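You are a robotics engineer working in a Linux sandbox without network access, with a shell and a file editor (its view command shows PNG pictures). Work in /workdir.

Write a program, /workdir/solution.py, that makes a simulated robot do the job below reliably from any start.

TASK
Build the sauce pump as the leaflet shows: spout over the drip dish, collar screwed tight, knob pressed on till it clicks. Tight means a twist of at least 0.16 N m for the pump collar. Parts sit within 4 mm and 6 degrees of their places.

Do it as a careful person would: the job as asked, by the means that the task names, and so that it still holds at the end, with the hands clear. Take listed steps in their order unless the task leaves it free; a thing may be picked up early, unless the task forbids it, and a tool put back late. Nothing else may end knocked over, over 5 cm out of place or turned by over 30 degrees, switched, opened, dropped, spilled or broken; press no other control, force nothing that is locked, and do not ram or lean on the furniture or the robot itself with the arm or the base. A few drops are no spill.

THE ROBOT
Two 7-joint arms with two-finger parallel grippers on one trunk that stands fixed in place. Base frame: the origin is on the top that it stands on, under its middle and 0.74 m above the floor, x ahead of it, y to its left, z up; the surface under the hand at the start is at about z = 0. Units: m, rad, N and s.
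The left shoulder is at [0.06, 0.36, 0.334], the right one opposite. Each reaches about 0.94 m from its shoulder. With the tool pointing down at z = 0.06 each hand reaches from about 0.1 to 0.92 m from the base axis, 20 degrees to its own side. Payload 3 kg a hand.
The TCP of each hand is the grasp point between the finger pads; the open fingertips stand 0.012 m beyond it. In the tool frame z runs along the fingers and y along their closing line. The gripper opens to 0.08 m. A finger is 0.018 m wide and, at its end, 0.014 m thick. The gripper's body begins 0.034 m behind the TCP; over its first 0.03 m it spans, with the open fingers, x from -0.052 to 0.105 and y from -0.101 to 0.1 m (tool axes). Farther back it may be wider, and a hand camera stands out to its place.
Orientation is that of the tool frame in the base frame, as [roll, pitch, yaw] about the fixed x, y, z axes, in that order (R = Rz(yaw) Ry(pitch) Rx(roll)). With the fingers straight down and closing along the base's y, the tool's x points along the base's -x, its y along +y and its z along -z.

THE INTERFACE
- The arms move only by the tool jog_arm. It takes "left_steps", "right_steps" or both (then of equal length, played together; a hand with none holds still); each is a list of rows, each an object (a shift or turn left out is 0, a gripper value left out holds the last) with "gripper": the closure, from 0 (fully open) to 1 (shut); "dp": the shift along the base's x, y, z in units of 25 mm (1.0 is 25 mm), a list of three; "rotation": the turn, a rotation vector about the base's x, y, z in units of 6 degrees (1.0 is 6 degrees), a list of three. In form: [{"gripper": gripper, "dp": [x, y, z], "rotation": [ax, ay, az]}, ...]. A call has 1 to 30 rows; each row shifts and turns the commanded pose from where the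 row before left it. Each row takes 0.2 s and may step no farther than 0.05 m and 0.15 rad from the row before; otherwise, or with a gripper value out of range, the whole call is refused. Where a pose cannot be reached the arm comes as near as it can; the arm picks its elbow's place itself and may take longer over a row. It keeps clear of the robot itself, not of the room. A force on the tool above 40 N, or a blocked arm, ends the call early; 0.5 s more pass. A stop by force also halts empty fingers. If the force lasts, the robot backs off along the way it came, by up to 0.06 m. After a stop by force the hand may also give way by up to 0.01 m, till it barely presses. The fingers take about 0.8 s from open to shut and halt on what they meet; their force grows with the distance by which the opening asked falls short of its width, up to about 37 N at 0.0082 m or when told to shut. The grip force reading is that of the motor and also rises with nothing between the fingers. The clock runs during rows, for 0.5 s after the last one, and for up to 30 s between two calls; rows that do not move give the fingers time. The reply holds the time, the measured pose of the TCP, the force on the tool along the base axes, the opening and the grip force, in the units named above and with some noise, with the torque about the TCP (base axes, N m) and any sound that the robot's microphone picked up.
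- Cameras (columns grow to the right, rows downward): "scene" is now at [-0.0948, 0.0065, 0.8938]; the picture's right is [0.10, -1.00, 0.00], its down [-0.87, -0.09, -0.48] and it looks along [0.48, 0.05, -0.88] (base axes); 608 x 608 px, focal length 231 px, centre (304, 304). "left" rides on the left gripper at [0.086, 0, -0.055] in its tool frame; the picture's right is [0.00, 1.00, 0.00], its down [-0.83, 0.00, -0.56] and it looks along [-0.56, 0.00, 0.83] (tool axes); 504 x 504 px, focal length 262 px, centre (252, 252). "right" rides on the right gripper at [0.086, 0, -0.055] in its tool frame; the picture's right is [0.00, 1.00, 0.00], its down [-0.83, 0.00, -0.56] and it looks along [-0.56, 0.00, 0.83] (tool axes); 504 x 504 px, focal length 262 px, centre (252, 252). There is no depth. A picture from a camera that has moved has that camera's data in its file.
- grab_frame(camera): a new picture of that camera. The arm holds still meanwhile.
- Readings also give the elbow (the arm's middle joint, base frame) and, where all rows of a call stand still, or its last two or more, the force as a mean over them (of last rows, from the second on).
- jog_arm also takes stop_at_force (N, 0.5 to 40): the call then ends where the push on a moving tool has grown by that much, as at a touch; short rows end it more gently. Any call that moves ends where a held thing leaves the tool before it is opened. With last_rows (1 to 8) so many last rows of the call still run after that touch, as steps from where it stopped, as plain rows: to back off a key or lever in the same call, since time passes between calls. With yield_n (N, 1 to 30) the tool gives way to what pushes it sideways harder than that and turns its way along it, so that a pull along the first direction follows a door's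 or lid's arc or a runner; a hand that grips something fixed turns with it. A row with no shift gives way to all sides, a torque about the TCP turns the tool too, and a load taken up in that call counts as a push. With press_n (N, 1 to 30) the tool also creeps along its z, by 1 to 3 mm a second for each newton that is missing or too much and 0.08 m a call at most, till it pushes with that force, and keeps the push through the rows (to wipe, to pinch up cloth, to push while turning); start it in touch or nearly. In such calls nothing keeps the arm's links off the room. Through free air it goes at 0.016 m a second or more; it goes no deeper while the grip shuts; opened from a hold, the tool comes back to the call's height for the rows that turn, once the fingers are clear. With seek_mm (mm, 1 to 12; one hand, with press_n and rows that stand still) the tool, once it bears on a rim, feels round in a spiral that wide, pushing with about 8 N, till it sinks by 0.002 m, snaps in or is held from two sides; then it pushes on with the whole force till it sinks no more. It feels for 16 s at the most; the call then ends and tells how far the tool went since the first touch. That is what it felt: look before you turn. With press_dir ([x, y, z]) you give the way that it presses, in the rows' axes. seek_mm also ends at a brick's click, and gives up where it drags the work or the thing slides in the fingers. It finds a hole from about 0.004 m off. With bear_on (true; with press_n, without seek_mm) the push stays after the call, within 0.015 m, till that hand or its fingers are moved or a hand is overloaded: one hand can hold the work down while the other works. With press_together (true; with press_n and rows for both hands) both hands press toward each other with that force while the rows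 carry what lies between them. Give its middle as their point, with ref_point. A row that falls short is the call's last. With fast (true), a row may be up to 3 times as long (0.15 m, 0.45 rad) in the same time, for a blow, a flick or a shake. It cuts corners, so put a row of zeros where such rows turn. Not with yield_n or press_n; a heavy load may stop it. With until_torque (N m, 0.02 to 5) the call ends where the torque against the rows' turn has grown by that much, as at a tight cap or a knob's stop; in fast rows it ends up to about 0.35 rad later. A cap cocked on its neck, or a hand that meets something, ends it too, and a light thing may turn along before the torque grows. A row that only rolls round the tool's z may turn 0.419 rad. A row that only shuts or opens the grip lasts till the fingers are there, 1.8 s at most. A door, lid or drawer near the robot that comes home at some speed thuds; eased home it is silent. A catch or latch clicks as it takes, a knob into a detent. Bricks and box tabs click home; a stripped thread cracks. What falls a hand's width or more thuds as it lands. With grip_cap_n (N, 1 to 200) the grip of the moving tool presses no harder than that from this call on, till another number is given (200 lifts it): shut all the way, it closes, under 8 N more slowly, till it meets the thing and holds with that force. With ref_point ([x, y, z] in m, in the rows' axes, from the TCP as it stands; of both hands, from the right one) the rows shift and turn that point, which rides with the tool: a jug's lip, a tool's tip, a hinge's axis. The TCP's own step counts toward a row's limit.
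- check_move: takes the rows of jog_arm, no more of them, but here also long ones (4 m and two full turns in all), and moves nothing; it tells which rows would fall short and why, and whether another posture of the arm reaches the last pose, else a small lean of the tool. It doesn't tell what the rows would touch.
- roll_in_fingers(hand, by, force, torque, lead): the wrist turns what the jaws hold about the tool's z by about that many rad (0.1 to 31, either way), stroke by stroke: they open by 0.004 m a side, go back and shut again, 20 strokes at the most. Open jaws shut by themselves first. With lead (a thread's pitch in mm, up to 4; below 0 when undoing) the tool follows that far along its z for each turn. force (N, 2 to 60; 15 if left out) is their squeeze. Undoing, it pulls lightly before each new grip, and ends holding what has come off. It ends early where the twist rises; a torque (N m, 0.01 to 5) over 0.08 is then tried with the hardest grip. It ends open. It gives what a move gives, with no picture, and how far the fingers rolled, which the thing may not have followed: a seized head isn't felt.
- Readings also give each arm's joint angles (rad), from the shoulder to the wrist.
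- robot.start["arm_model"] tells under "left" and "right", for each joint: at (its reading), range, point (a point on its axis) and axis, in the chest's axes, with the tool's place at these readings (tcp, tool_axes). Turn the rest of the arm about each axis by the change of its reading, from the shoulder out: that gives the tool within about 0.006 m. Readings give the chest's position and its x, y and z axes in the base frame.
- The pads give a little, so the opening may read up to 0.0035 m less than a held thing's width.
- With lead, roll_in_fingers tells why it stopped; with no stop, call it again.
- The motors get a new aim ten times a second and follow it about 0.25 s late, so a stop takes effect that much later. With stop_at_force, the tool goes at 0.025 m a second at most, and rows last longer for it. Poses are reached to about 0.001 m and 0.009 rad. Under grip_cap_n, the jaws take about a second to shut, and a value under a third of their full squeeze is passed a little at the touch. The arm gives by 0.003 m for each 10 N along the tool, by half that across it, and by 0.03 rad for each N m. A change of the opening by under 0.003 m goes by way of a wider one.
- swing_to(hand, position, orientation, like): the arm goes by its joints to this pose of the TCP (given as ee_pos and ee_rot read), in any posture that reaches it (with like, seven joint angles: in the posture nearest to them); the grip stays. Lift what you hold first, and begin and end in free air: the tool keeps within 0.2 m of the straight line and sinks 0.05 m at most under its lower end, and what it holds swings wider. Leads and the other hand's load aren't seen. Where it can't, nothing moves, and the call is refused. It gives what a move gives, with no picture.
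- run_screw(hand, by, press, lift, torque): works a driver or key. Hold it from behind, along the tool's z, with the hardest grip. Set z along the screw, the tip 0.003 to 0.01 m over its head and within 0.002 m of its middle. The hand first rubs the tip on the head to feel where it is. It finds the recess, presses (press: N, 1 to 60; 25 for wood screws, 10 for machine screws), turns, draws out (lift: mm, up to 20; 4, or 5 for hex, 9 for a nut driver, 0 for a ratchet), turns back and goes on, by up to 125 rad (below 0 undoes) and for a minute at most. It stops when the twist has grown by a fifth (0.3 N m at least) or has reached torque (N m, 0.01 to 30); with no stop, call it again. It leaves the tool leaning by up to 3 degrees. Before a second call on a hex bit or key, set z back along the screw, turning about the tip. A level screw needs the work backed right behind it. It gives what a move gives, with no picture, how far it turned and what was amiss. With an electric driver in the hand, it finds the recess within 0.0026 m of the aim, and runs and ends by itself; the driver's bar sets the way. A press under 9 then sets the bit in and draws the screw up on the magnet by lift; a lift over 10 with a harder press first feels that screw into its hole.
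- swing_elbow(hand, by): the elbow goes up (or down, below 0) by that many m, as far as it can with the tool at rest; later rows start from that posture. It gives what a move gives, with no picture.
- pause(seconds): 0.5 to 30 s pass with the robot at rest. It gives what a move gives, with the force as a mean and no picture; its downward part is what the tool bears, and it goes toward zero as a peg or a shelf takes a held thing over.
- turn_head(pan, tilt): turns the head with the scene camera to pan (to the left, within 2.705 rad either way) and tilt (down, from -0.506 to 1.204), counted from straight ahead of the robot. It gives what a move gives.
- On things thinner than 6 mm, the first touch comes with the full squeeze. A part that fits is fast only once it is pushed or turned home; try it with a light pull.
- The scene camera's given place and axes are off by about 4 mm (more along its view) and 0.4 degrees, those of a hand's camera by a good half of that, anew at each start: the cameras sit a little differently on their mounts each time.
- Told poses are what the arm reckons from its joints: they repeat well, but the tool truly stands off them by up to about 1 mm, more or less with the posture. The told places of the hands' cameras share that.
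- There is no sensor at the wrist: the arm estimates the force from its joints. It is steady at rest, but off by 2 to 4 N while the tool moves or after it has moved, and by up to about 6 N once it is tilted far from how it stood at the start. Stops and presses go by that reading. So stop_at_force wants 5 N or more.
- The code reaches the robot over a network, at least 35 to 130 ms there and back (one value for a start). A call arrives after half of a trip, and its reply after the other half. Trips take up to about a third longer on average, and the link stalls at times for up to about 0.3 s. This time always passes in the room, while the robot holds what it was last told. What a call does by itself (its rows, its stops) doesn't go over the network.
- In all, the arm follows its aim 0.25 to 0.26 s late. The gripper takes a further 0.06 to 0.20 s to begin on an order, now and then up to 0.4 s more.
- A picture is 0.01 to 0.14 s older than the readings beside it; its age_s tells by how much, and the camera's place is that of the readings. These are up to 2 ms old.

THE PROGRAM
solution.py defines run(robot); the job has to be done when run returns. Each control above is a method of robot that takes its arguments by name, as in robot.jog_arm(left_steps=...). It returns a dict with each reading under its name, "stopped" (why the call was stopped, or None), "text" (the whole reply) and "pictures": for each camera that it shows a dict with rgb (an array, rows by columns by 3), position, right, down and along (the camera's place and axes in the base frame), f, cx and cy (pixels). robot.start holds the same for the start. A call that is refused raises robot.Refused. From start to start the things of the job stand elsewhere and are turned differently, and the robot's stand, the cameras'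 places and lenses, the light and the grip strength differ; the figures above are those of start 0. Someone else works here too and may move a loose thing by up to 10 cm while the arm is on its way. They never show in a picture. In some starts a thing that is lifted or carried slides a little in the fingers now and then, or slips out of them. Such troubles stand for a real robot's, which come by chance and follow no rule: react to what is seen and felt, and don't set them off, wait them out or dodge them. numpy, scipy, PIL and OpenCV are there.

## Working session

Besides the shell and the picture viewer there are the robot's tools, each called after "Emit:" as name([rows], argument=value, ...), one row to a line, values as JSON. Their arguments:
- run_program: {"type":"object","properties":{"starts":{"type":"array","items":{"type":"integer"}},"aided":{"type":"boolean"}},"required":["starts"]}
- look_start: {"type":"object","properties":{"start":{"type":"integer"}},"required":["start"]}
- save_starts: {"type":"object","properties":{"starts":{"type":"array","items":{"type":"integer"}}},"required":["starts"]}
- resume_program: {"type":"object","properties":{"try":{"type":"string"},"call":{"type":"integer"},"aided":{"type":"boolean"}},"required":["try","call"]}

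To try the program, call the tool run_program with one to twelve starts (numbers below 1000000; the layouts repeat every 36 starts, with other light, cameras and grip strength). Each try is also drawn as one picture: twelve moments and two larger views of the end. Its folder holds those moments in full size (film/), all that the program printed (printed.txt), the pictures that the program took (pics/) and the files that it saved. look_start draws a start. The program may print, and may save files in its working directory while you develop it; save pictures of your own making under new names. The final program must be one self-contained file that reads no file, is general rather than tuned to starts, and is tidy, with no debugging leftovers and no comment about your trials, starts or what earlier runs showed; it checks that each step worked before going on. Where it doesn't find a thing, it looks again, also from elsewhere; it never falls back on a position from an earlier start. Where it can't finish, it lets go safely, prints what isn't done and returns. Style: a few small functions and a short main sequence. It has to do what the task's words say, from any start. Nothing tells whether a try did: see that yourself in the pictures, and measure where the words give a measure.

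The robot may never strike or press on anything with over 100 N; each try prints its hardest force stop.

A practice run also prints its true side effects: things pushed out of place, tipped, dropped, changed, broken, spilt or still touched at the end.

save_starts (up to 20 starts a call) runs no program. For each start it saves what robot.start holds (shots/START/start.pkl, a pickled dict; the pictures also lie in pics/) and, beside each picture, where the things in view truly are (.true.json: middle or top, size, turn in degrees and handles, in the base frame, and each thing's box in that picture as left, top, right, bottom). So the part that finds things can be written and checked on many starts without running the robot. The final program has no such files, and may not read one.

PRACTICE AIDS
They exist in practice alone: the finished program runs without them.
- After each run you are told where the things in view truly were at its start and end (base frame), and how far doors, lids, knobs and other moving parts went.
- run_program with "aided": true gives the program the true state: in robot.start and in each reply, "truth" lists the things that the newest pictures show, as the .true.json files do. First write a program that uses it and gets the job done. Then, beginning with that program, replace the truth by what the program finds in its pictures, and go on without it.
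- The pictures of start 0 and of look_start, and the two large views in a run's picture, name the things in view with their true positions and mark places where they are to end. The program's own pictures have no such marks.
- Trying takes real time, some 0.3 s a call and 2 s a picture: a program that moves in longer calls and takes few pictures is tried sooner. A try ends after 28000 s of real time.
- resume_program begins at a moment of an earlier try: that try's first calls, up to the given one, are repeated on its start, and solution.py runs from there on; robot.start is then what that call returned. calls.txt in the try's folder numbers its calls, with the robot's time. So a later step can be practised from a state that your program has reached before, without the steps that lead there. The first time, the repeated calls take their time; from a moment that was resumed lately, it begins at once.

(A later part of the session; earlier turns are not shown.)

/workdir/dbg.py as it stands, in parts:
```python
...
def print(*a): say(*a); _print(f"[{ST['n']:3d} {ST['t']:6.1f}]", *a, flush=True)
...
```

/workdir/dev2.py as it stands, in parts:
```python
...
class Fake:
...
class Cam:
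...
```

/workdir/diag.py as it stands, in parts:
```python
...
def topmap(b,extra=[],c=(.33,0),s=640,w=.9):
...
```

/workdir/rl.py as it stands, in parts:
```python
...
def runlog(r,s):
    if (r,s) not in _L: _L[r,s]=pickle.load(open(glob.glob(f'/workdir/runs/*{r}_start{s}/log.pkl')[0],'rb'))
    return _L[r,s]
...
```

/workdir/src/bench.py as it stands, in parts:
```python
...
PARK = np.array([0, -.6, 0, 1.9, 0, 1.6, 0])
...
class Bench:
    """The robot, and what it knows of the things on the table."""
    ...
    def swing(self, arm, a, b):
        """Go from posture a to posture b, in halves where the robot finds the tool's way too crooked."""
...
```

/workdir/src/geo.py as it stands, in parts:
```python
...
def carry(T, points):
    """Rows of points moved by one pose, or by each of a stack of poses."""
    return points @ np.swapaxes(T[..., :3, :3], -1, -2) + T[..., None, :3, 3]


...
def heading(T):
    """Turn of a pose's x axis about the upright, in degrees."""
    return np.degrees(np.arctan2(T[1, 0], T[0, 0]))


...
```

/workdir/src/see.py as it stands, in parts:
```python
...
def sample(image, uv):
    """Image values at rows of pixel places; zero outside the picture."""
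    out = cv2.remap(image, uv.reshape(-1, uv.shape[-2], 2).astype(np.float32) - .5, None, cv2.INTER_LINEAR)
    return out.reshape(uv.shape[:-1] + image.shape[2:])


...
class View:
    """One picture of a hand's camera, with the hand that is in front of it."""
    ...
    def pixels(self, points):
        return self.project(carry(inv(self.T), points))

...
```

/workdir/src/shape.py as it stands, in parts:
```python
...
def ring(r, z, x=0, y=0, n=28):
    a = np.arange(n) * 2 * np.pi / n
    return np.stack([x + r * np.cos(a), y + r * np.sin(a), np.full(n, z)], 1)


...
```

```bash
cd /workdir && cat dbg.py exp.py lg rl.py ed.py diag.py; ls runs | tail -30
```

```text
# ================================================================ DEV ONLY
import pickle, time, traceback
np.set_printoptions(precision=4, suppress=True, linewidth=160)
NAMES = {'pump stand':'stand','sauce jar':'jar','pump body':'body','valve ball':'ball','pump spring':'spring','pump plunger':'plunger','pump collar':'collar','pump knob':'knob','pump leaflet':'leaflet','press base':'press'}
LOG, ST = [], {'truth': {}, 't': 0, 'n': 0, 'pics': []}
_print, FULL = print, open('full.txt', 'w')
def say(*a): _print(f"[{ST['n']:3d} {ST['t']:6.1f}]", *a, file=FULL, flush=True)
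def print(*a): say(*a); _print(f"[{ST['n']:3d} {ST['t']:6.1f}]", *a, flush=True)
def _truth(r):
    if r.get('truth'):
        ST['truth'] = {NAMES.get(x['name'], x['name']): x for x in r['truth']}
_call = Bench.call
def call(self, control, **k):
    ST['n'] += 1
    if ST['t'] > 1150: raise RuntimeError('dev time cap')
    r = _call(self, control, **k); ST['t'] = r.get('t', ST['t'])
    rows = k.get('left_steps') or k.get('right_steps') or []
    d = np.sum([x.get('dp', [0, 0, 0]) for x in rows], 0) * 25 if rows else ''
    hand = 'L' if 'left_steps' in k or k.get('hand') == 'left' else 'R'; a = self.arms[hand == 'R']
    opts = {x: y for x, y in k.items() if 'steps' not in x and x not in ('position', 'orientation', 'like', 'hand')}
    heard = [l for l in r['text'].splitlines() if l.startswith('heard')]
    say('   ', hand, control, len(rows) or '', np.round(d, 1) if rows else '', rows[0].get('gripper', '') if rows else '', opts or '', '->', (a.T[:3, 3] * 1000).round(1), f'w{a.opening*1000:.1f}', 'F', np.round(r[a.hand + '_ft_force'], 1), r['stopped'] or '', heard or '')
    return r
Bench.call = call
def look(self, arm):
    ST['n'] += 1
    r = self.robot.grab_frame(camera=arm.hand); _truth(r); p = r['pictures'][arm.hand]
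    view = View(p, arm); arm.bias = gap(arm.told, view.tool); view.idx = len(ST['pics'])
    ST['pics'].append(dict({k: v for k, v in p.items() if k != 'rgb'}, png=cv2.imencode('.png', p['rgb'])[1], hand=arm.hand, opening=arm.opening, truth=ST['truth'], told=arm.told, call=ST['n']))
    return view
Bench.look = look
def versus(name, T):
    x = ST['truth'].get(name)
    if not x or T is None: return ''
    c = carry(T, SHAPES[name].corners); mid = spot(T, SHAPES[name].middle)
    return f"| err {((mid - x['centre']) * 1000).round(1)} tilt {np.degrees(np.arccos(np.clip(T[2,2],-1,1))):.1f}/{x['tilt']} yaw {heading(T):.0f}/{x['yaw']}"
_refit = refit
def refit(name, T, views, things, tight, loose, axes=np.eye(4), hub=None):
    P = _refit(name, T, views, things, tight, loose, axes, hub); g = gap(T @ shift(SHAPES[name].middle), P @ shift(SHAPES[name].middle))
    LOG.append(dict(kind=traceback.extract_stack()[-2].name, name=name, T=T, P=P, views=[(v.idx, v.arm.mount, [(n, S) for (s, S) in v.screens[1:] for n in SHAPES if SHAPES[n] is s]) for v in views], things=dict(things), tight=tight, loose=loose, axes=axes, hub=hub))
    say(f"#{len(LOG)-1}", LOG[-1]['kind'], name, 'moved', (g[:3] * 1000).round(1), np.degrees(g[3:]).round(1), f"sup {support(SHAPES[name], P, telling(name, views), placed(things, name)):.2f} " + (f"rat {rating(name, P, views, things):.2f}" if LOG[-1]['kind']=='sight' else ''), versus(name, P))
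    return P
_search = search
def search(name, views, things):
    f = _search(name, views, things); say('search', name, len(f), f[0][:3, 3] if f else '', versus(name, f[0]) if f else ''); return f
_choose = choose
def choose(bench, name, margin):
    t0 = time.process_time(); p = _choose(bench, name, margin)
    say('choose', name, margin, f'{time.process_time()-t0:.1f}s', p and (p[0].hand, 'axis', p[1].tool[:3, 2].round(2), 'open', p[1].opening, 'final' if p[1].grip.final else 'PASS', round(float(p[1].cost), 2))); return p
_sb = sight_built
def sight_built(bench, name, views):
    P = _sb(bench, name, views); T = bench.things[name]
    LOG.append(dict(kind='sight_built', name=name, T=T, P=P, views=[(v.idx, v.arm.mount, [(n, S) for (s, S) in v.screens[1:] for n in SHAPES if SHAPES[n] is s]) for v in views], things=dict(bench.things)))
    say(f"#{len(LOG)-1}", 'sight_built', name, 'moved', (gap(T, P)[:3] * 1000).round(1), f"sup {support(SHAPES[name], P, views, placed(bench.things, name)):.2f}", versus(name, P)); return P
_persist = persist
def persist(bench, step, name):
    say('=====', step.__name__, name); ST['bench'] = bench
    try: return _persist(bench, step, name)
    finally: ST.setdefault('states', []).append((ST['n'], step.__name__, name, dict(bench.things), [a.mount for a in bench.arms]))
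_run = run
def run(robot):
    _truth(robot.start)
    try: _run(robot)
    except Exception: print(traceback.format_exc())
    finally:
        import resource; print('END cpu', round(time.process_time()), 'MB', resource.getrusage(0).ru_maxrss // 1000); pickle.dump((LOG, ST['pics'], ST.get('states')), open('log.pkl', 'wb'))

def run(robot):
    b = Bench(robot)
    LG, _, states = pickle.load(open('/workdir/runs/028_start101/log.pkl','rb'))
    b.things.update(states[2][3]); b.things.pop('spring', None)
    for arm, m in zip(b.arms, states[2][4]): arm.mount = m
    park(b); n = 0
    for arm in b.arms:
        for h, lean in ((.075, 0), (.13, 25)):
            eye = spot(b.things['body'], .14 * Z) + h * Z
            tools = shift(eye) @ spin(Z, ROUND) @ spin(Y, lean) @ DOWN @ shift(-LENS[:3, 3])
            tools = tools[tool_room(arm.shape(), None, tools, b.obstacles()) > .01]
            track, cost = b.postures(arm, tools[:, None])
            b.travel(arm, track[cost.argmin(), 0]); v = b.look(arm); n += 1
            uv = v.pixels(eye[None] - [0, 0, .2])[0]; print(uv, tools[cost.argmin()][:3, 2])
            im = cv2.resize(cv2.getRectSubPix(v.rgb[..., ::-1].copy(), (160, 160), tuple(map(float, uv))), None, fx=2.5, fy=2.5, interpolation=cv2.INTER_CUBIC)
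            cv2.imwrite(f'peer{n}.png', im)
        b.travel(arm, PARK)
#!/bin/bash
# lg run start from to [grep]
sed -e 's/stopped in row \([0-9]*\) ([a-z]* hand): the \([a-z]*\) .*\(now\|got\|one\)/STOP\1 \2/' -e "s/{'\([a-z_]*\)': /{\1 /" -e 's/stop_at_force/saf/; s/grip_cap_n/cap/; s/jog_arm/jog/; s/  */ /g; s/\[ /[/g; s/ \]/]/g; s/\(\.[0-9][0-9][0-9]\)[0-9]*/\1/g; s/\[0 0 0\]//; s/sight_/s_/' runs/*$1_start$2/full.txt | awk -v a=${3:-0} -v b=${4:-9999} '{ if ($0 ~ /^\[[0-9]+ /) n=substr($1,2)+0; if (n>=a && n<=b) print }' | grep -E "${5:-.}" | cut -c1-${W:-190}
import os; os.environ['OMP_NUM_THREADS']=os.environ['OPENBLAS_NUM_THREADS']='1'
exec(open('/workdir/dev2.py').read())
_L={}
def runlog(r,s):
    if (r,s) not in _L: _L[r,s]=pickle.load(open(glob.glob(f'/workdir/runs/*{r}_start{s}/log.pkl')[0],'rb'))
    return _L[r,s]
def pview(pic,mount=np.eye(4),screens=()):
    c=Cam(pic['hand']); c.mount=mount; c.opening=pic['opening']
    v=View(dict(pic,rgb=cv2.imdecode(pic['png'],1)),c); v.screens+= [(SHAPES[n],T) for n,T in screens]; v.truth=pic['truth']; return v
def entry(r,s,k):
    LOG,pics,_=runlog(r,s); e=LOG[k]; return e,[pview(pics[i],m,sc) for i,m,sc in e['views']]
if __name__=='__main__' and sys.argv[0].endswith('rl.py'):
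    I=[]
    for a in sys.argv[1:]:
        r,s,ks=a.split(':')
        for k in ks.split(','):
            raw=k.endswith('r'); st=k.endswith('s'); k=int(k.rstrip('rs')); e,V=entry(r,s,k); v=V[-1]; sh=SHAPES[e['name']]
            if st: v=v.stencil(LOOKS[e['name']][0])
            im=draw(v,[] if raw else [(sh,e['P'])],float(os.environ.get('S',1.6)),(spot(e['P'],sh.middle),420)).astype(np.uint8)
            cv2.putText(im,f'{s}#{k}',(5,20),0,.6,(0,255,255),2); I.append(im)
    grid(I,min(len(I),int(os.environ.get('N',3))))
def rep(f,old,new):
    s=open(f'/workdir/src/{f}.py').read(); assert s.count(old)==1,(f,old[:60],s.count(old)); open(f'/workdir/src/{f}.py','w').write(s.replace(old,new))
def between(f,a,b,new):
    s=open(f'/workdir/src/{f}.py').read(); i=s.index(a); j=s.index(b,i+1) if b else len(s); open(f'/workdir/src/{f}.py','w').write(s[:i]+new+s[j:])
exec(open('ev2.py').read().split('for i in map')[0])
def world(i,n):
    b=Bench(Fake(i)); W,M=pickle.load(open(f'fits/{i}.pkl','rb')); b.things.update({m:rested(m,T,W) for m,T in W.items()})
    for m in PARTS[:PARTS.index(n)]: b.things[m]=seat(SEATS[m].host,b.things[SEATS[m].host],SEATS[m].rest)
    for a in b.arms: swing(b,a,0,PARK)
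    return b
def why(b,arm,q,hand=None,load=None,k=3):
    hand=hand or arm.shape(); load=load or arm.load; other=b.other(arm); q=q[None]
    tools,c=arm.form(q); ot,oc=other.form(other.q); R={}
    def put(n,v): v=np.ravel(v); R[f'{n}[{v.argmin()}]']=v.min()
    put('ball-bounds',np.minimum(c-BOUNDS[0],BOUNDS[1]-c).min(-1)-arm.radii)
    for n,T in b.things.items(): put('ball-'+n,SHAPES[n].distance(carry(inv(T),c),.12)-arm.radii)
    put('ball-ohand',other.shape().distance(carry(inv(ot),c),.12)-arm.radii)
    put('ball-trunk',TRUNK.distance(c[...,5:,:],.12)-arm.radii[5:]-.005)
    put('ball-oball',(norm(c[...,None,:]-oc,axis=-1)-other.radii).min(-1)-arm.radii-.015)
    put('ball-self',(norm(c[...,-6:,None,:]-c[...,None,:3,:],axis=-1)-arm.radii[:3]).min(-1)-.06)
    near=np.concatenate([c[...,:7,:],np.broadcast_to(oc,c.shape)],-2)
    for w,sh,P in [('hand',hand,tools)]+([('load',SHAPES[load.name],tools@load.pose)] if load else []):
        co=carry(P,sh.corners)[...,:2]; put(w+'-bounds',np.minimum(co-BOUNDS[0,:2],BOUNDS[1,:2]-co).min(-1).min())
        put(w+'-balls',sh.distance(carry(inv(P),near),.12)-np.r_[arm.radii[:7],other.radii+.015])
        put(w+'-ohand',sh.room(P,other.shape(),ot)-.02); put(w+'-trunk',sh.room(P,TRUNK,np.eye(4))); put(w+'-floor',sh.lowest(P))
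        for n,T in b.things.items(): put(w+'-'+n,sh.room(P,SHAPES[n],T))
    return ' '.join(f'{n} {v*1000:.0f}' for n,v in sorted(R.items(),key=lambda x:x[1])[:k])
def topmap(b,extra=[],c=(.33,0),s=640,w=.9):
    im=np.full((s,s,3),235,np.uint8); px=lambda p:np.int32(np.stack([s/2-(p[:,1]-c[1])*s/w,s/2-(p[:,0]-c[0])*s/w],1))
    items=[(SHAPES[n],T,n) for n,T in b.things.items()]+[(TRUNK,np.eye(4),'')]
    for sh,T,n in sorted(items,key=lambda x:carry(x[1],x[0].corners)[:,2].max()*(x[2] not in PARTS)+(x[2] in PARTS)):
        for p in sorted((carry(T,p) for p in sh.pieces),key=lambda p:p[:,2].max()):
            g=int(220-min(p[:,2].max(),.2)*700); col=(g,g,255) if n in PARTS else (g,g,g)
            cv2.fillConvexPoly(im,cv2.convexHull(px(p)),col); cv2.polylines(im,[cv2.convexHull(px(p))],True,(60,60,60))
    for sh,T in extra:
        for p in sh.pieces: cv2.polylines(im,[cv2.convexHull(px(carry(T,p)))],True,(0,140,0))
    return im
018_start7
019_start1
019_start7
020_start7
021_start3
021_start7
022_start2
022_start3
023_start2
023_start40
023_start50
023_start66
024_start50
025_start50
026_start2
027_start2
027_start45
027_start46
027_start54
028_start101
028_start103
028_start77
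028_start80
028_start85
028_start88
028_start92
028_start94
029_start101
030_start101
031_start101
```

```bash
cd /workdir && cat dev2.py ev2.py; ls runs/029_start101 runs/030_start101 runs/031_start101; python3 - <<'E'
import cv2,numpy as np
rows=[np.hstack([cv2.imread(f'/workdir/runs/{r}_start101/peer{n}.png') for n in (1,2,3,4)]) for r in ('029','030','031')]
import os
if os.path.exists('/workdir/v/a.png'): os.remove('/workdir/v/a.png')
cv2.imwrite('/workdir/v/a.png',np.vstack(rows))
E
```

```text
import pickle,json,glob,time,sys,os
for f in os.environ.get('SRC','geo shape things see find arm bench plan job').split(): exec(compile(open(f'/workdir/src/{f}.py').read(),f+'.py','exec'))
np.set_printoptions(precision=4,suppress=True,linewidth=160)
class Fake:
    class Refused(Exception): pass
    def __init__(s,i): s.start=pickle.load(open(f'/workdir/shots/{i}/start.pkl','rb'))
class Cam:
    def __init__(s,hand): s.hand=hand; s.mount=np.eye(4); s.opening=.08
NAMES={'pump stand':'stand','sauce jar':'jar','pump body':'body','valve ball':'ball','pump spring':'spring','pump plunger':'plunger','pump collar':'collar','pump knob':'knob','pump leaflet':'leaflet','pump parts board':'parts board','pump jar board':'jar board','press base':'press'}
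def surveyed(i): return pickle.load(open(glob.glob(f'/workdir/runs/00[6-9]_start{i}/survey.pkl')[0],'rb'))
def truth(i):
    t={NAMES[x['name']]:x for x in json.load(open(f'/workdir/shots/{i}/pics/000_scene.true.json'))['things']}
    for c,p,r in surveyed(i):
        for x in (r or {}).get('truth',[]): t.setdefault(NAMES.get(x['name'],x['name']),x)
    return t
def sviews(i,cams=None):
    cams=cams or {h:Cam(h) for h in('left','right')}
    return [View(p,cams[c]) for c,p,r in surveyed(i)[1:9]],cams
def draw(v,items,s=3,box=None,col=(255,0,255)):
    im=cv2.resize(v.rgb[...,::-1].astype(np.uint8),None,fx=s,fy=s,interpolation=cv2.INTER_CUBIC)
    for sh,T in items:
        p,n,l,_=v.outline(sh,T,[o for o in items if o[0] is not sh],np.zeros(1))
        for (x,y),(a,b) in zip(v.pixels(p)*s-.5,n):
            cv2.line(im,(int((x-2*b)*16),int((y+2*a)*16)),(int((x+2*b)*16),int((y-2*a)*16)),col,1,cv2.LINE_AA,4)
    if box is not None:
        c,w=box; c=v.pixels(np.array(c)[None])[0]*s
        im=cv2.getRectSubPix(im,(w,w),tuple(map(float,c)))
    return im[::-1,::-1].copy()
def grid(I,n,path='/workdir/v/a.png'):
    I=list(I)
    while len(I)%n: I.append(I[0]*0)
    cv2.imwrite(path,np.vstack([np.hstack(I[k:k+n]) for k in range(0,len(I),n)]))
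# offline planner test on the fitted worlds with a teleporting robot
import os; os.environ['OMP_NUM_THREADS']=os.environ['OPENBLAS_NUM_THREADS']='1'
exec(open('dev2.py').read()); cv2.setNumThreads(1)
NS=[0]
def swing(self,arm,a,b): arm.q=b; arm.told=arm.form(b)[0]; NS[0]+=1
Bench.swing=swing
def tele(arm,T): q,ok=arm.solve(T[None],arm.q[None],rounds=15); arm.q=q[0]; arm.told=T; return ok[0]
def deg(c): return round(float(np.degrees(np.arccos(np.clip(c,-1,1)))))
def plan_for(b,n):
    for k,j in enumerate(MARGINS):
        p=choose(b,n,j)
        if p: return p,k
    raise Trouble('NOGRASP')
for i in map(int,sys.argv[1:]):
    b=Bench(Fake(i)); W,M=pickle.load(open(f'fits/{i}.pkl','rb')); out=[]; t0=time.time()
    for a in b.arms: swing(b,a,0,PARK)
    b.things.update({n:rested(n,T,W) for n,T in W.items()})
    for n in PARTS:
        t1=time.time(); NS[0]=0; txt=n[:2]+':'
        if n in os.environ.get('ONLY',n):
          try:
            (a,g,q),k=plan_for(b,n); b.travel(b.other(a),PARK); a.opening=g.opening/1000; b.travel(a,q); tele(a,g.tool); a.opening=g.grip.width/1000
            a.load=g.grip; del b.things[n]; tele(a,shift(.06*Z)@a.T); txt+=f"{a.hand[0]}{deg(-g.tool[2,2])}{'j'*k} c{g.cost:.1f}"
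            if not g.grip.final:
                b.travel(a,offering(b,a)); b.things[n]=a.T@a.load.pose; txt+=f' PASS z{inv(g.grip.pose)[2,3]*1000:.0f} th{deg(-g.grip.pose[2,2])} lean{deg(b.things[n][2,2])} '; o=a
                (a,g,q),k=plan_for(b,n); a.opening=g.opening/1000; b.travel(a,q); tele(a,g.tool); a.opening=g.grip.width/1000
                a.load=g.grip; del b.things[n]; o.load=None; o.opening+=.011; tele(o,o.T@shift(-.07*Z)); b.travel(o,PARK); txt+=f"{a.hand[0]}{deg(-g.tool[2,2])}{'j'*k} c{g.cost:.1f}"
            c,goal,q2=set_down(b,a,a.load,*targets(b,n)); b.travel(a,q2); T=goal@inv(g.grip.pose); tele(a,T); a.load=None; a.opening+=.01; tele(a,T@shift(-.07*Z))
            txt+=f">{deg(-T[2,2])*int(np.sign(T[2,0]+1e-6))}+{c:.1f} s{NS[0]}"+(f' {time.time()-t1:.0f}s' if time.time()-t1>6 else '')
          except Trouble as e: txt+=f' TROUBLE {e}'; [swing(b,a,0,PARK) for a in b.arms]; [setattr(a,'load',None) for a in b.arms]
          out.append(txt)
        b.things[n]=seat(SEATS[n].host,b.things[SEATS[n].host],SEATS[n].rest)
    print(i,f'{time.time()-t0:.0f}s',' | '.join(out),flush=True)
if sys.argv[1:] and "ev2" in sys.argv[0]: import resource; print("MB",resource.getrusage(0).ru_maxrss//1000)
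runs/029_start101:
calls.txt
film
film.png
full.txt
peer1.png
peer2.png
peer3.png
peer4.png
pics
printed.txt
solution.py

runs/030_start101:
calls.txt
film
film.png
full.txt
peer1.png
peer2.png
peer3.png
peer4.png
pics
printed.txt
solution.py

runs/031_start101:
calls.txt
film
film.png
full.txt
peer1.png
peer2.png
peer3.png
peer4.png
pics
printed.txt
solution.py
```

View /workdir/v/a.png

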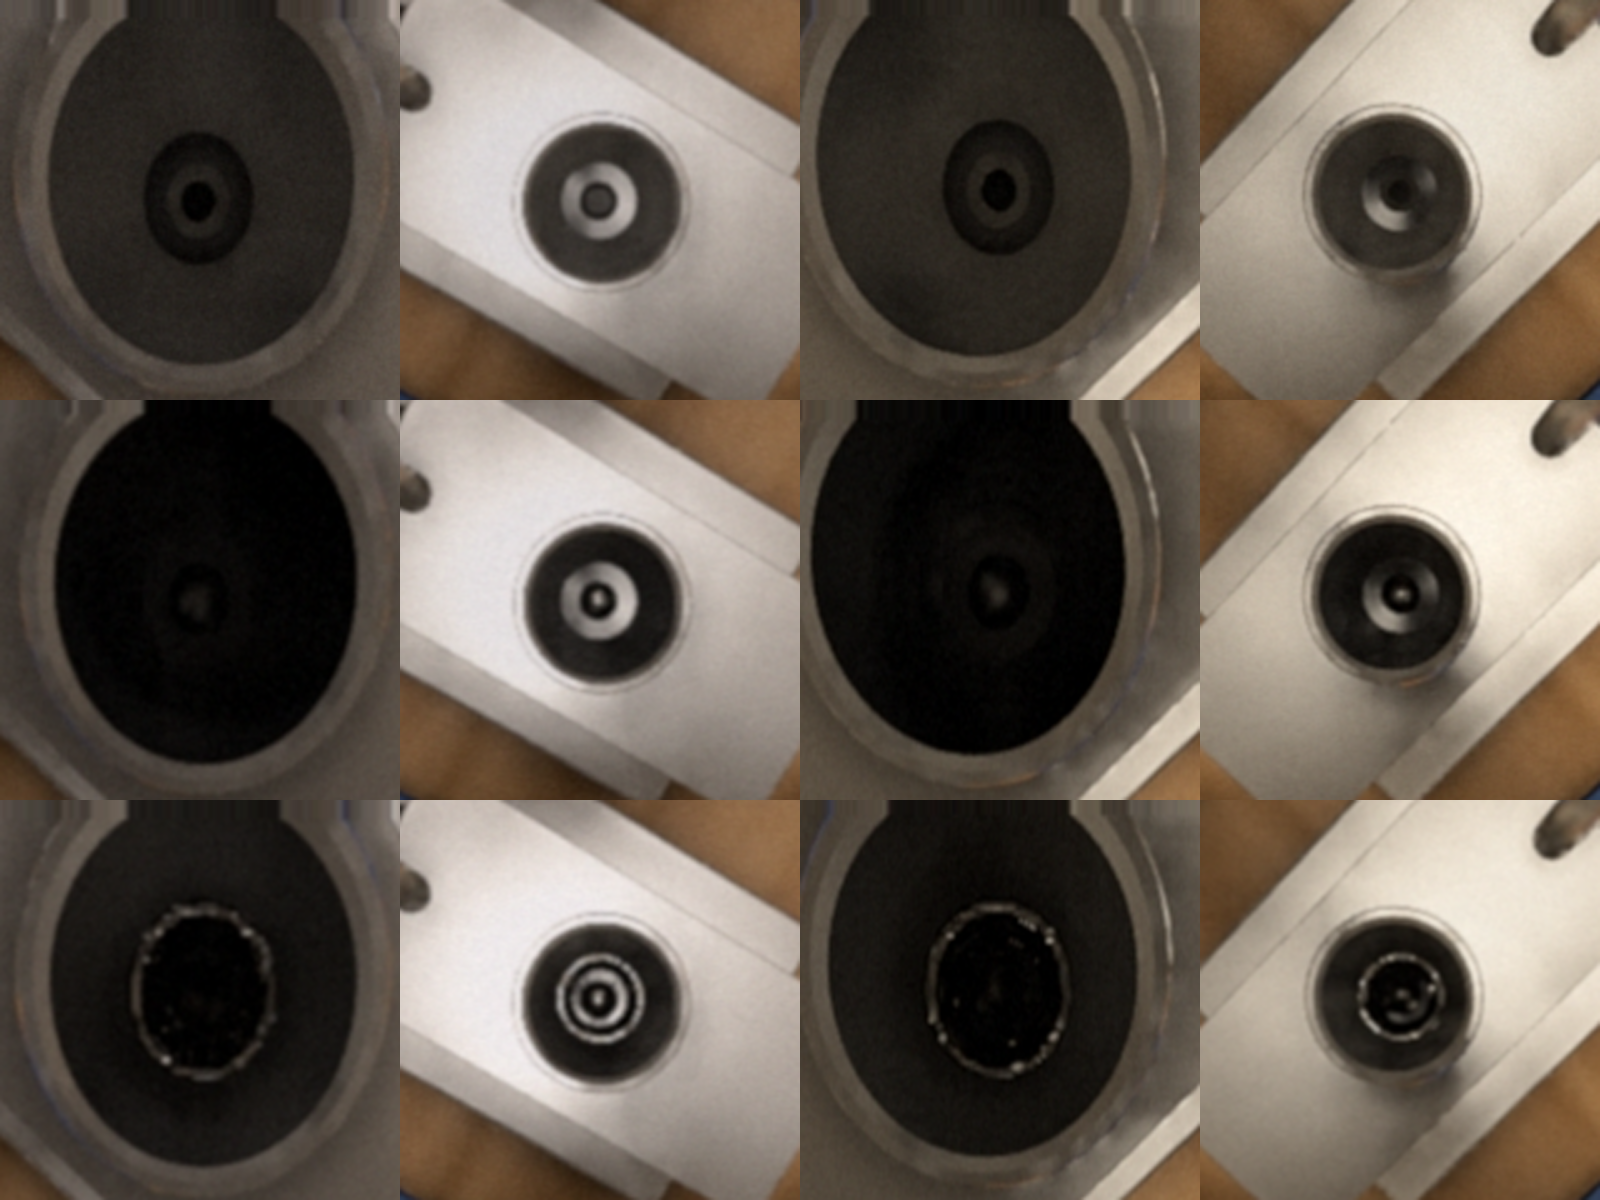

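```bash
cd /workdir && ls runs/029_start101/pics | tail -12; cat runs/029_start101/pics/$(ls runs/029_start101/pics | grep json | tail -1); cat runs/029_start101/printed.txt | tail; W=200 ./lg 028 92 0 999 | tail -40
```

```text
195_left.json
195_left.png
198_left.json
198_left.png
200_left.json
200_left.png
204_right.json
204_right.png
206_right.json
206_right.png
{"position": [0.2533, 0.1106, 0.2975], "right": [-0.7045, 0.7097, 0.0013], "down": [0.7004, 0.6949, 0.163], "along": [0.1148, 0.1157, -0.9866], "f": 261.6, "cx": 252.0, "cy": 252.0, "age_s": 0.039}[  3  393.3] [253.4775  73.397 ] [ 0. -0. -1.]
[  5  395.1] [252.7653 209.7411] [-0.2113  0.366  -0.9063]
[  8  399.2] [246.5599  74.3858] [ 0.  0. -1.]
[ 10  401.0] [247.5611 211.5684] [-0.2988 -0.2988 -0.9063]
[226 528.3] search knob 19 [0.308 -0.179 0.008] | err [-0.3 0.3 -0.5] tilt 0.2/0 yaw -3/-147.0
[226 528.3] search collar 5 [0.423 -0.192 0.000] | err [-0.3 -0. 0.4] tilt 1.5/0 yaw 3/-73.0
[226 528.3] search plunger 7 [0.164 -0.281 0.] | err [-0.6 0.2 -0.2] tilt 0.1/0 yaw 8/13.0
[226 528.3] search spring 11 [0.128 -0.009 0.012] | err [0.4 0.7 1.1] tilt 87.9/90 yaw 84/82.0
[226 528.3] choose spring 0.003 0.6s None
[226 528.3] choose spring 0.002 16.9s None
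[226 528.3] choose spring 0.000 16.5s None
[226 528.3] choose spring -0.002 17.1s None
[226 528.3] Mishap: no hand can take hold of the spring.
[227 560.8] L swing_to -> [427.7 306.3 288.2] w80.0 F [0.8 -0.2 0.] 
[229 566.2] L swing_to -> [347.5 -48.1 402.2] w80.0 F [0.1 0.7 -0.7] 
[230 568.2] L swing_to -> [285. -96.7 275.1] w80.0 F [0.7 0.2 0.3] 
[232 572.8] L swing_to -> [345.2 150.8 259.5] w80.0 F [0.9 -1.4 1.] 
[234 574.6] L swing_to -> [355.8 270. 293.3] w80.0 F [0.6 -1.6 1.5] 
[235 576.2] L swing_to -> [432.4 413.4 264.5] w80.0 F [0. -0.5 -0.7] 
[237 577.7] L swing_to -> [430. 468.9 439.1] w80.0 F [0.3 -0.9 -0.5] 
[238 579.1] L swing_to -> [433.6 358.5 643.7] w80.0 F [0.5 0.4 -0.5] 
[239 582.2] R swing_to -> [499.4 -350.5 274.4] w79.6 F [-0.8 1. -1.2] 
[241 583.9] R swing_to -> [490.7 -35.9 328.8] w79.6 F [-0.5 1.9 0.] 
[242 585.7] R swing_to -> [493.6 16.8 284.9] w79.6 F [-0.7 1.8 -0.4] 
[244 588.2] R swing_to -> [453.2 -43.3 330.8] w79.6 F [0.5 0.8 -1.] 
[245 590.0] R swing_to -> [281.6 -149.7 250.9] w79.6 F [0.5 3.6 2.3] 
[247 591.5] R swing_to -> [368.2 -250.5 337.] w79.6 F [1.2 2.1 0.8] 
[248 592.7] R swing_to -> [405.2 -337.3 267.1] w79.6 F [-0.2 2.1 -0.7] 
[250 594.8] R swing_to -> [431.9 -360.2 644.5] w79.6 F [-1.7 -0.3 -1.5] 
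[250 594.8] search knob 19 [0.308 -0.178 0.008] | err [-0.6 0.5 -0.1] tilt 2.4/0 yaw 15/-147.0
[250 594.8] search collar 4 [0.423 -0.192 0.000] | err [-0.2 -0.2 0.] tilt 0.7/0 yaw 0/-73.0
[250 594.8] search plunger 7 [0.164 -0.282 0.] | err [-0.6 -0.2 -0.2] tilt 0.1/0 yaw -7/13.0
[250 594.8] search spring 14 [0.136 -0.012 0.012] | err [7. -4.9 8.7] tilt 75.6/90 yaw 76/82.0
[250 594.8] choose spring 0.003 0.6s None
[250 594.8] choose spring 0.002 16.0s None
[250 594.8] choose spring 0.000 15.8s None
[250 594.8] choose spring -0.002 16.8s None
[250 594.8] Mishap: no hand can take hold of the spring.
[250 594.8] Not done: install the spring.
[250 594.8] Not done: install the plunger.
[250 594.8] Not done: install the collar.
[250 594.8] Not done: tighten the collar.
[250 594.8] Not done: install the knob.
[250 594.8] END cpu 528 MB 608
```

```bash
cd /workdir && cat > t20.py <<'E'
exec(open('rl.py').read().split("if __name__")[0])
LG,_,states=runlog('028','101'); things=states[2][3]; mounts=dict(zip(('left','right'),states[2][4]))
def ridge(view, T, height, radii):
    tone = np.log(view.rgb.astype(np.float32).mean(2) + 15)
    uv = view.pixels(carry(T, np.array([ring(r, height) for r in radii]) / 1000))
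    around = np.mgrid[-4:4.1:.5, -4:4.1:.5].reshape(2, -1).T
    s = sample(tone, uv + around[:, None, None])
    return np.percentile(s[:, 0] - s[:, 1:].max(1), 30, axis=1).max()
for r in ('029','030','031'):
    for f in sorted(glob.glob(f'runs/{r}_start101/pics/*.json'))[-4:]:
        p=json.load(open(f)); p['rgb']=cv2.imread(f[:-4]+'png')[...,::-1]; h=f.split('_')[-1][:-5]; c=Cam(h); c.mount=mounts[h]; v=View(p,c)
        T=things['body']
        print(r,f[-14:],np.round([ridge(v,T,13,(0.01,4)),ridge(v,T,13,(0.01,3,5))]+[ridge(v,T,z,(11.8,9.8,13.8)) for z in (74,78,82,86)],2), T[:3,3])
E
python3 t20.py
```

```text
029 /198_left.json [ 0.27  0.14 -0.02 -0.02 -0.01 -0.01] [0.2563 0.1085 0.0277]
029 /200_left.json [ 0.09  0.02 -0.06 -0.06 -0.06 -0.06] [0.2563 0.1085 0.0277]
029 204_right.json [ 0.25  0.07 -0.02 -0.02 -0.02 -0.02] [0.2563 0.1085 0.0277]
029 206_right.json [-0.03 -0.04 -0.06 -0.05 -0.05 -0.05] [0.2563 0.1085 0.0277]
030 /222_left.json [ 0.48  0.34 -0.09 -0.07 -0.07 -0.07] [0.2563 0.1085 0.0277]
030 /224_left.json [ 1.26  0.8  -0.08 -0.09 -0.1  -0.12] [0.2563 0.1085 0.0277]
030 228_right.json [ 1.02  0.71 -0.06 -0.06 -0.07 -0.09] [0.2563 0.1085 0.0277]
030 230_right.json [ 1.57  0.98 -0.09 -0.09 -0.09 -0.1 ] [0.2563 0.1085 0.0277]
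031 /250_left.json [ 0.44  0.3   0.56  0.58  0.43 -0.  ] [0.2563 0.1085 0.0277]
031 /252_left.json [1.65 1.04 1.02 1.05 0.75 0.38] [0.2563 0.1085 0.0277]
031 255_right.json [0.64 0.55 0.62 0.61 0.43 0.07] [0.2563 0.1085 0.0277]
031 257_right.json [1.37 1.16 0.83 0.76 0.65 0.32] [0.2563 0.1085 0.0277]
```

```bash
cd /workdir && cat > t21.py <<'E'
exec(open('diag.py').read())
exec(open('rl.py').read().split("if __name__")[0].split('\n',2)[2])
LG,pics,states=runlog('028','92')
print([(s[0],s[1],s[2]) for s in states])
b=Bench(Fake(92%36)); b.things.update(states[-1][3])
for a in b.arms: swing(b,a,0,PARK)
for n,T in b.things.items(): print(n,T[:3,3],round(heading(T)))
import os
if os.path.exists('v/a.png'): os.remove('v/a.png')
cv2.imwrite('v/a.png',topmap(b,c=(.25,0),w=.8,s=800))
E
python3 t21.py;  W=200 ./lg 028 92 0 200 | grep -nE "Mishap|search spring|=====|heard"
```

```text
[(45, 'install', 'jar'), (68, 'install', 'body'), (88, 'install', 'ball'), (250, 'install', 'spring')]
leaflet [0.5522 0.1538 0.    ] -3
board [ 0.2816 -0.17    0.    ] 0
second board [0.2825 0.2899 0.    ] 180
press [ 0.3803 -0.4908  0.    ] 0
stand [0.2321 0.0622 0.    ] -6
peg [ 0.2324 -0.1692  0.    ] 8
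jar [0.233  0.0612 0.0146] -6
body [0.2325 0.0614 0.0263] -6
ball [0.2325 0.0614 0.0293] -6
cup [0.2824 0.2401 0.    ] 1
knob [ 0.3082 -0.1789  0.0085] 15
collar [ 0.4239 -0.1921  0.0003] 0
plunger [ 0.1644 -0.2822  0.    ] -7
spring [ 0.1363 -0.0121  0.0124] 76
2:[1 1.8] ===== install jar
28:[23 34.2] search spring 15 [0.108 -0.073 0.014] | err [2.1 0.7 1.6] tilt 91.4/90 yaw 90/90.0
57:[45 104.5] ===== install body
86:[68 143.3] ===== install ball
108:[87 171.3] R jog 1  0.681 -> [231.8 62.3 184.2] w25.3 F [-1. 1.5 0.2] ['heard: thud']
110:[88 174.7] ===== install spring
122:[98 193.2] Mishap: the left hand was STOP4 held.
145:[124 230.9] search spring 9 [0.129 -0.008 0.012] | err [1.3 0.7 1.7] tilt 87.0/90 yaw 84/82.0
150:[124 230.9] Mishap: no hand can take hold of the spring.
167:[145 287.2] search spring 17 [0.129 -0.008 0.021] | err [1.7 1.2 4.] tilt 96.5/90 yaw 87/82.0
181:[150 334.1] Mishap: no hand can take hold of the spring.
204:[177 406.2] search spring 11 [0.128 -0.008 0.013] | err [0.5 1.1 0.2] tilt 90.7/90 yaw 83/82.0
209:[177 406.2] Mishap: no hand can take hold of the spring.
```

View /workdir/v/a.png

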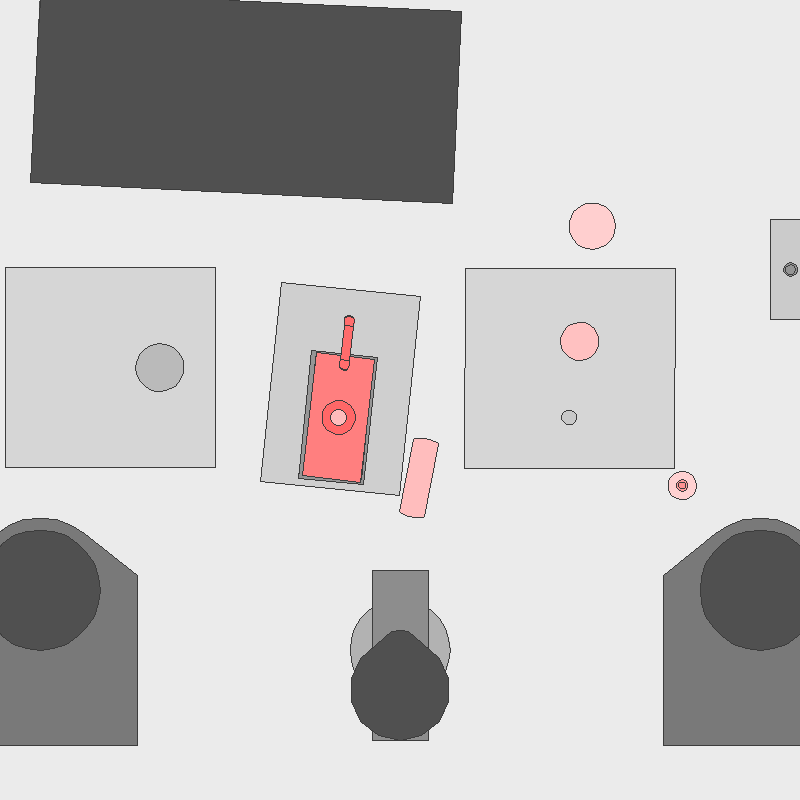

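```bash
cd /workdir && W=170 ./lg 028 103 40 140 | grep -vE "swing_to|search (knob|collar|plunger|spring|ball|cup|peg)" | head -70
```

```text
[40 91.7] L jog 30 [-0. 0.7 -90.3] {saf 6} -> [253.3 133.6 120.4] w57.5 F [1.3 -0.2 -0.6] 
[41 93.1] L jog 1  0.143 -> [253. 133.7 120.7] w68.5 F [0.1 0.5 0.4] 
[42 96.5] L jog 4 [34.1 7.6 60.7] {saf 20} -> [286.5 141.3 181.4] w68.5 F [-0.3 0.1 -0.5] 
[43 96.5] #7 s_built stand moved [0.7 -0.1 0.1] sup 0.98 | err [-1. -0. 0.1] tilt 0.0/0 yaw 13/102.0
[43 96.5] #8 confirm jar moved [-0.2 0.7 -0.3] [-0. -0. 0.3] sup 0.78 | err [-1.5 -0.6 -0.8] tilt 0.0/0 yaw 13/-77.0
[43 96.5] ===== install body
[43 96.5] choose body 0.003 0.5s None
[43 96.5] choose body 0.002 7.9s ('right', 'axis', array([0.01, -0.1 , -1.]), 'open', 43, 'PASS', 1.45)
[45 108.8] R jog 1  0.462 -> [432.3 -358.4 644.1] w43.0 F [-0.8 1.4 0.7] 
[48 113.5] #9 sight body moved [1.2 1.3 -1.7] [-0.1 -0.3 -0.] sup 0.82 rat 0.67 | err [-1.3 0.9 -1.9] tilt 79.0/79 yaw 69/159.0
[49 115.3] R jog 1 [1.5 -0. -17.5] {saf 15} -> [299. 285.1 95.2] w43.0 F [-0.3 0.7 1.1] 
[50 118.2] R jog 3 [-0.1 -5.4 -54.9] {saf 10} -> [298.9 280.9 50.1] w43.0 F [-0.7 -0.2 0.1] STOP3 force 
[50 118.2] Mishap: the hand is blocked on its way to the body.
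[51 119.9] R jog 1  0.325 -> [298.9 281.8 50.8] w53.9 F [0.9 -1.4 2.5] 
[52 123.3] R jog 4 [-1. 7. 69.6] {saf 20} -> [297.1 288.4 119.5] w54.0 F [-1.4 0.4 0.6] 
[52 123.3] choose body 0.003 0.4s None
[52 123.3] choose body 0.002 7.7s ('right', 'axis', array([0.07, -0.02, -1.]), 'open', 51, 'PASS', 1.79)
[53 132.6] R jog 1  0.362 -> [297.1 288.4 119.3] w51.0 F [-1.4 -0.1 1.1] 
[55 133.7] #10 sight body moved [0.1 6.5 -0.4] [0. 0.6 -0.8] sup 0.83 rat 0.67 | err [-1.1 0.4 -2.2] tilt 78.5/79 yaw 69/158.0
[55 133.7] choose body 0.003 0.3s None
[55 133.7] choose body 0.002 7.4s ('right', 'axis', array([0.08, 0.08, -0.99]), 'open', 43, 'PASS', 1.76)
[56 142.7] R jog 1  0.462 -> [293.2 281.2 110.3] w43.0 F [-0.1 0.9 -0.1] 
[58 143.7] #11 sight body moved [0.1 0.2 -0.1] [0.1 -0.2 -0.] sup 0.82 rat 0.64 | err [-1. 0.6 -2.3] tilt 78.6/79 yaw 69/158.0
[59 145.3] R jog 1 [1.4 0. -15.5] {saf 15} -> [294.2 280. 93.1] w43.0 F [0.6 0.9 0.9] 
[60 148.1] R jog 3 [4.5 4.8 -54.] {saf 10} -> [298.6 284.9 42.9] w42.3 F [1. -0.1 8.2] 
[60 148.1] Mishap: the hand is blocked on its way to the body.
[61 149.5] R jog 1  0.333 -> [298.6 284.9 43.] w53.7 F [-1. 0.5 0.8] 
[62 152.9] R jog 4 [-5.7 -5.3 69.6] {saf 20} -> [292.8 279.8 108.9] w53.7 F [-1.5 0.9 -0.3] 
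[65 157.7] L jog 1  0.0 -> [431.7 360. 643.8] w80.0 F [0.8 1.1 2.1] 
[77 173.3] R jog 1  0.0 -> [432.3 -359. 643.5] w79.8 F [-0.3 0.5 0.2] 
[90 189.9] search body 4 [0.369 0.256 0.016] | err [-2.2 -1.8 -0.2] tilt 79.1/79 yaw 73/163.0
[90 189.9] choose body 0.003 0.4s None
[90 189.9] choose body 0.002 8.4s ('right', 'axis', array([-0.11, -0.04, -0.99]), 'open', 43, 'PASS', 2.02)
[91 221.1] R jog 1  0.462 -> [432.6 -358.4 644.] w42.7 F [0.8 0.6 -0.1] 
[94 226.0] #12 sight body moved [0.8 1.7 -1.7] [-0.7 0.6 0.4] sup 0.85 rat 0.68 | err [-1.4 -0.1 -1.9] tilt 78.7/79 yaw 74/163.0
[95 227.6] R jog 1 [0.3 1.1 -16.3] {saf 15} -> [296.2 285.2 90.2] w42.7 F [-0.4 1.4 0.1] 
[96 230.2] R jog 3 [-7.3 -2.8 -54.7] {saf 10} -> [290.3 283.3 48.2] w42.7 F [-0.1 1. 1.7] STOP3 force 
[96 230.2] Mishap: the hand is blocked on its way to the body.
[97 231.2] R jog 1  0.328 -> [290.5 283.4 49.1] w52.0 F [-0.2 1.2 2.8] 
[98 234.6] R jog 4 [8.8 3.3 69.4] {saf 20} -> [299.5 286.3 118.] w53.7 F [0.2 0. 1.6] 
[112 254.8] R jog 1  0.0 -> [432.2 -359.4 643.6] w79.8 F [-0.1 1.1 -0.9] 
[123 268.9] search body 4 [0.368 0.257 0.016] | err [-2.4 -1.1 0.] tilt 78.6/79 yaw 73/162.0
[123 268.9] choose body 0.003 0.4s None
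[123 268.9] choose body 0.002 8.2s ('right', 'axis', array([0.02, -0.02, -1.]), 'open', 51, 'PASS', 1.3)
[124 300.1] R jog 1  0.362 -> [433.3 -358.4 643.6] w50.7 F [0.6 0.5 0.] 
[127 304.2] #13 sight body moved [1.4 1.6 -1.8] [-0.5 -0.1 -0.3] sup 0.80 rat 0.64 | err [-1. 0.6 -1.8] tilt 78.9/79 yaw 72/162.0
[127 304.2] choose body 0.003 0.4s None
[127 304.2] choose body 0.002 8.4s ('right', 'axis', array([-0.06, 0.02, -1.]), 'open', 43, 'PASS', 2.53)
[128 314.4] R jog 1  0.462 -> [291.3 283.7 109.4] w42.7 F [1. 0.9 0.6] 
[130 315.3] #14 sight body moved [-0.1 0.1 -0.2] [0.4 -0. -0.1] sup 0.84 rat 0.67 | err [-1.1 0.6 -2.] tilt 78.8/79 yaw 72/162.0
[131 316.9] R jog 1 [-1. -0.8 -15.3] {saf 15} -> [294.3 283.3 92.4] w42.7 F [-0.8 0.9 -0.6] 
[132 320.0] R jog 3 [-3.9 1.4 -54.4] {saf 10} -> [290.3 284.9 41.8] w42.3 F [-0.9 0.9 3.] STOP3 force 
[132 320.0] Mishap: the hand is blocked on its way to the body.
[133 325.6] R jog 1  0.333 -> [290.3 284.9 41.9] w42.9 F [0. 1.1 1.9] 
[134 329.0] R jog 4 [4.3 -1.8 69.8] {saf 20} -> [295. 282.7 111.4] w53.4 F [-0.2 -0.2 0.5] 
```

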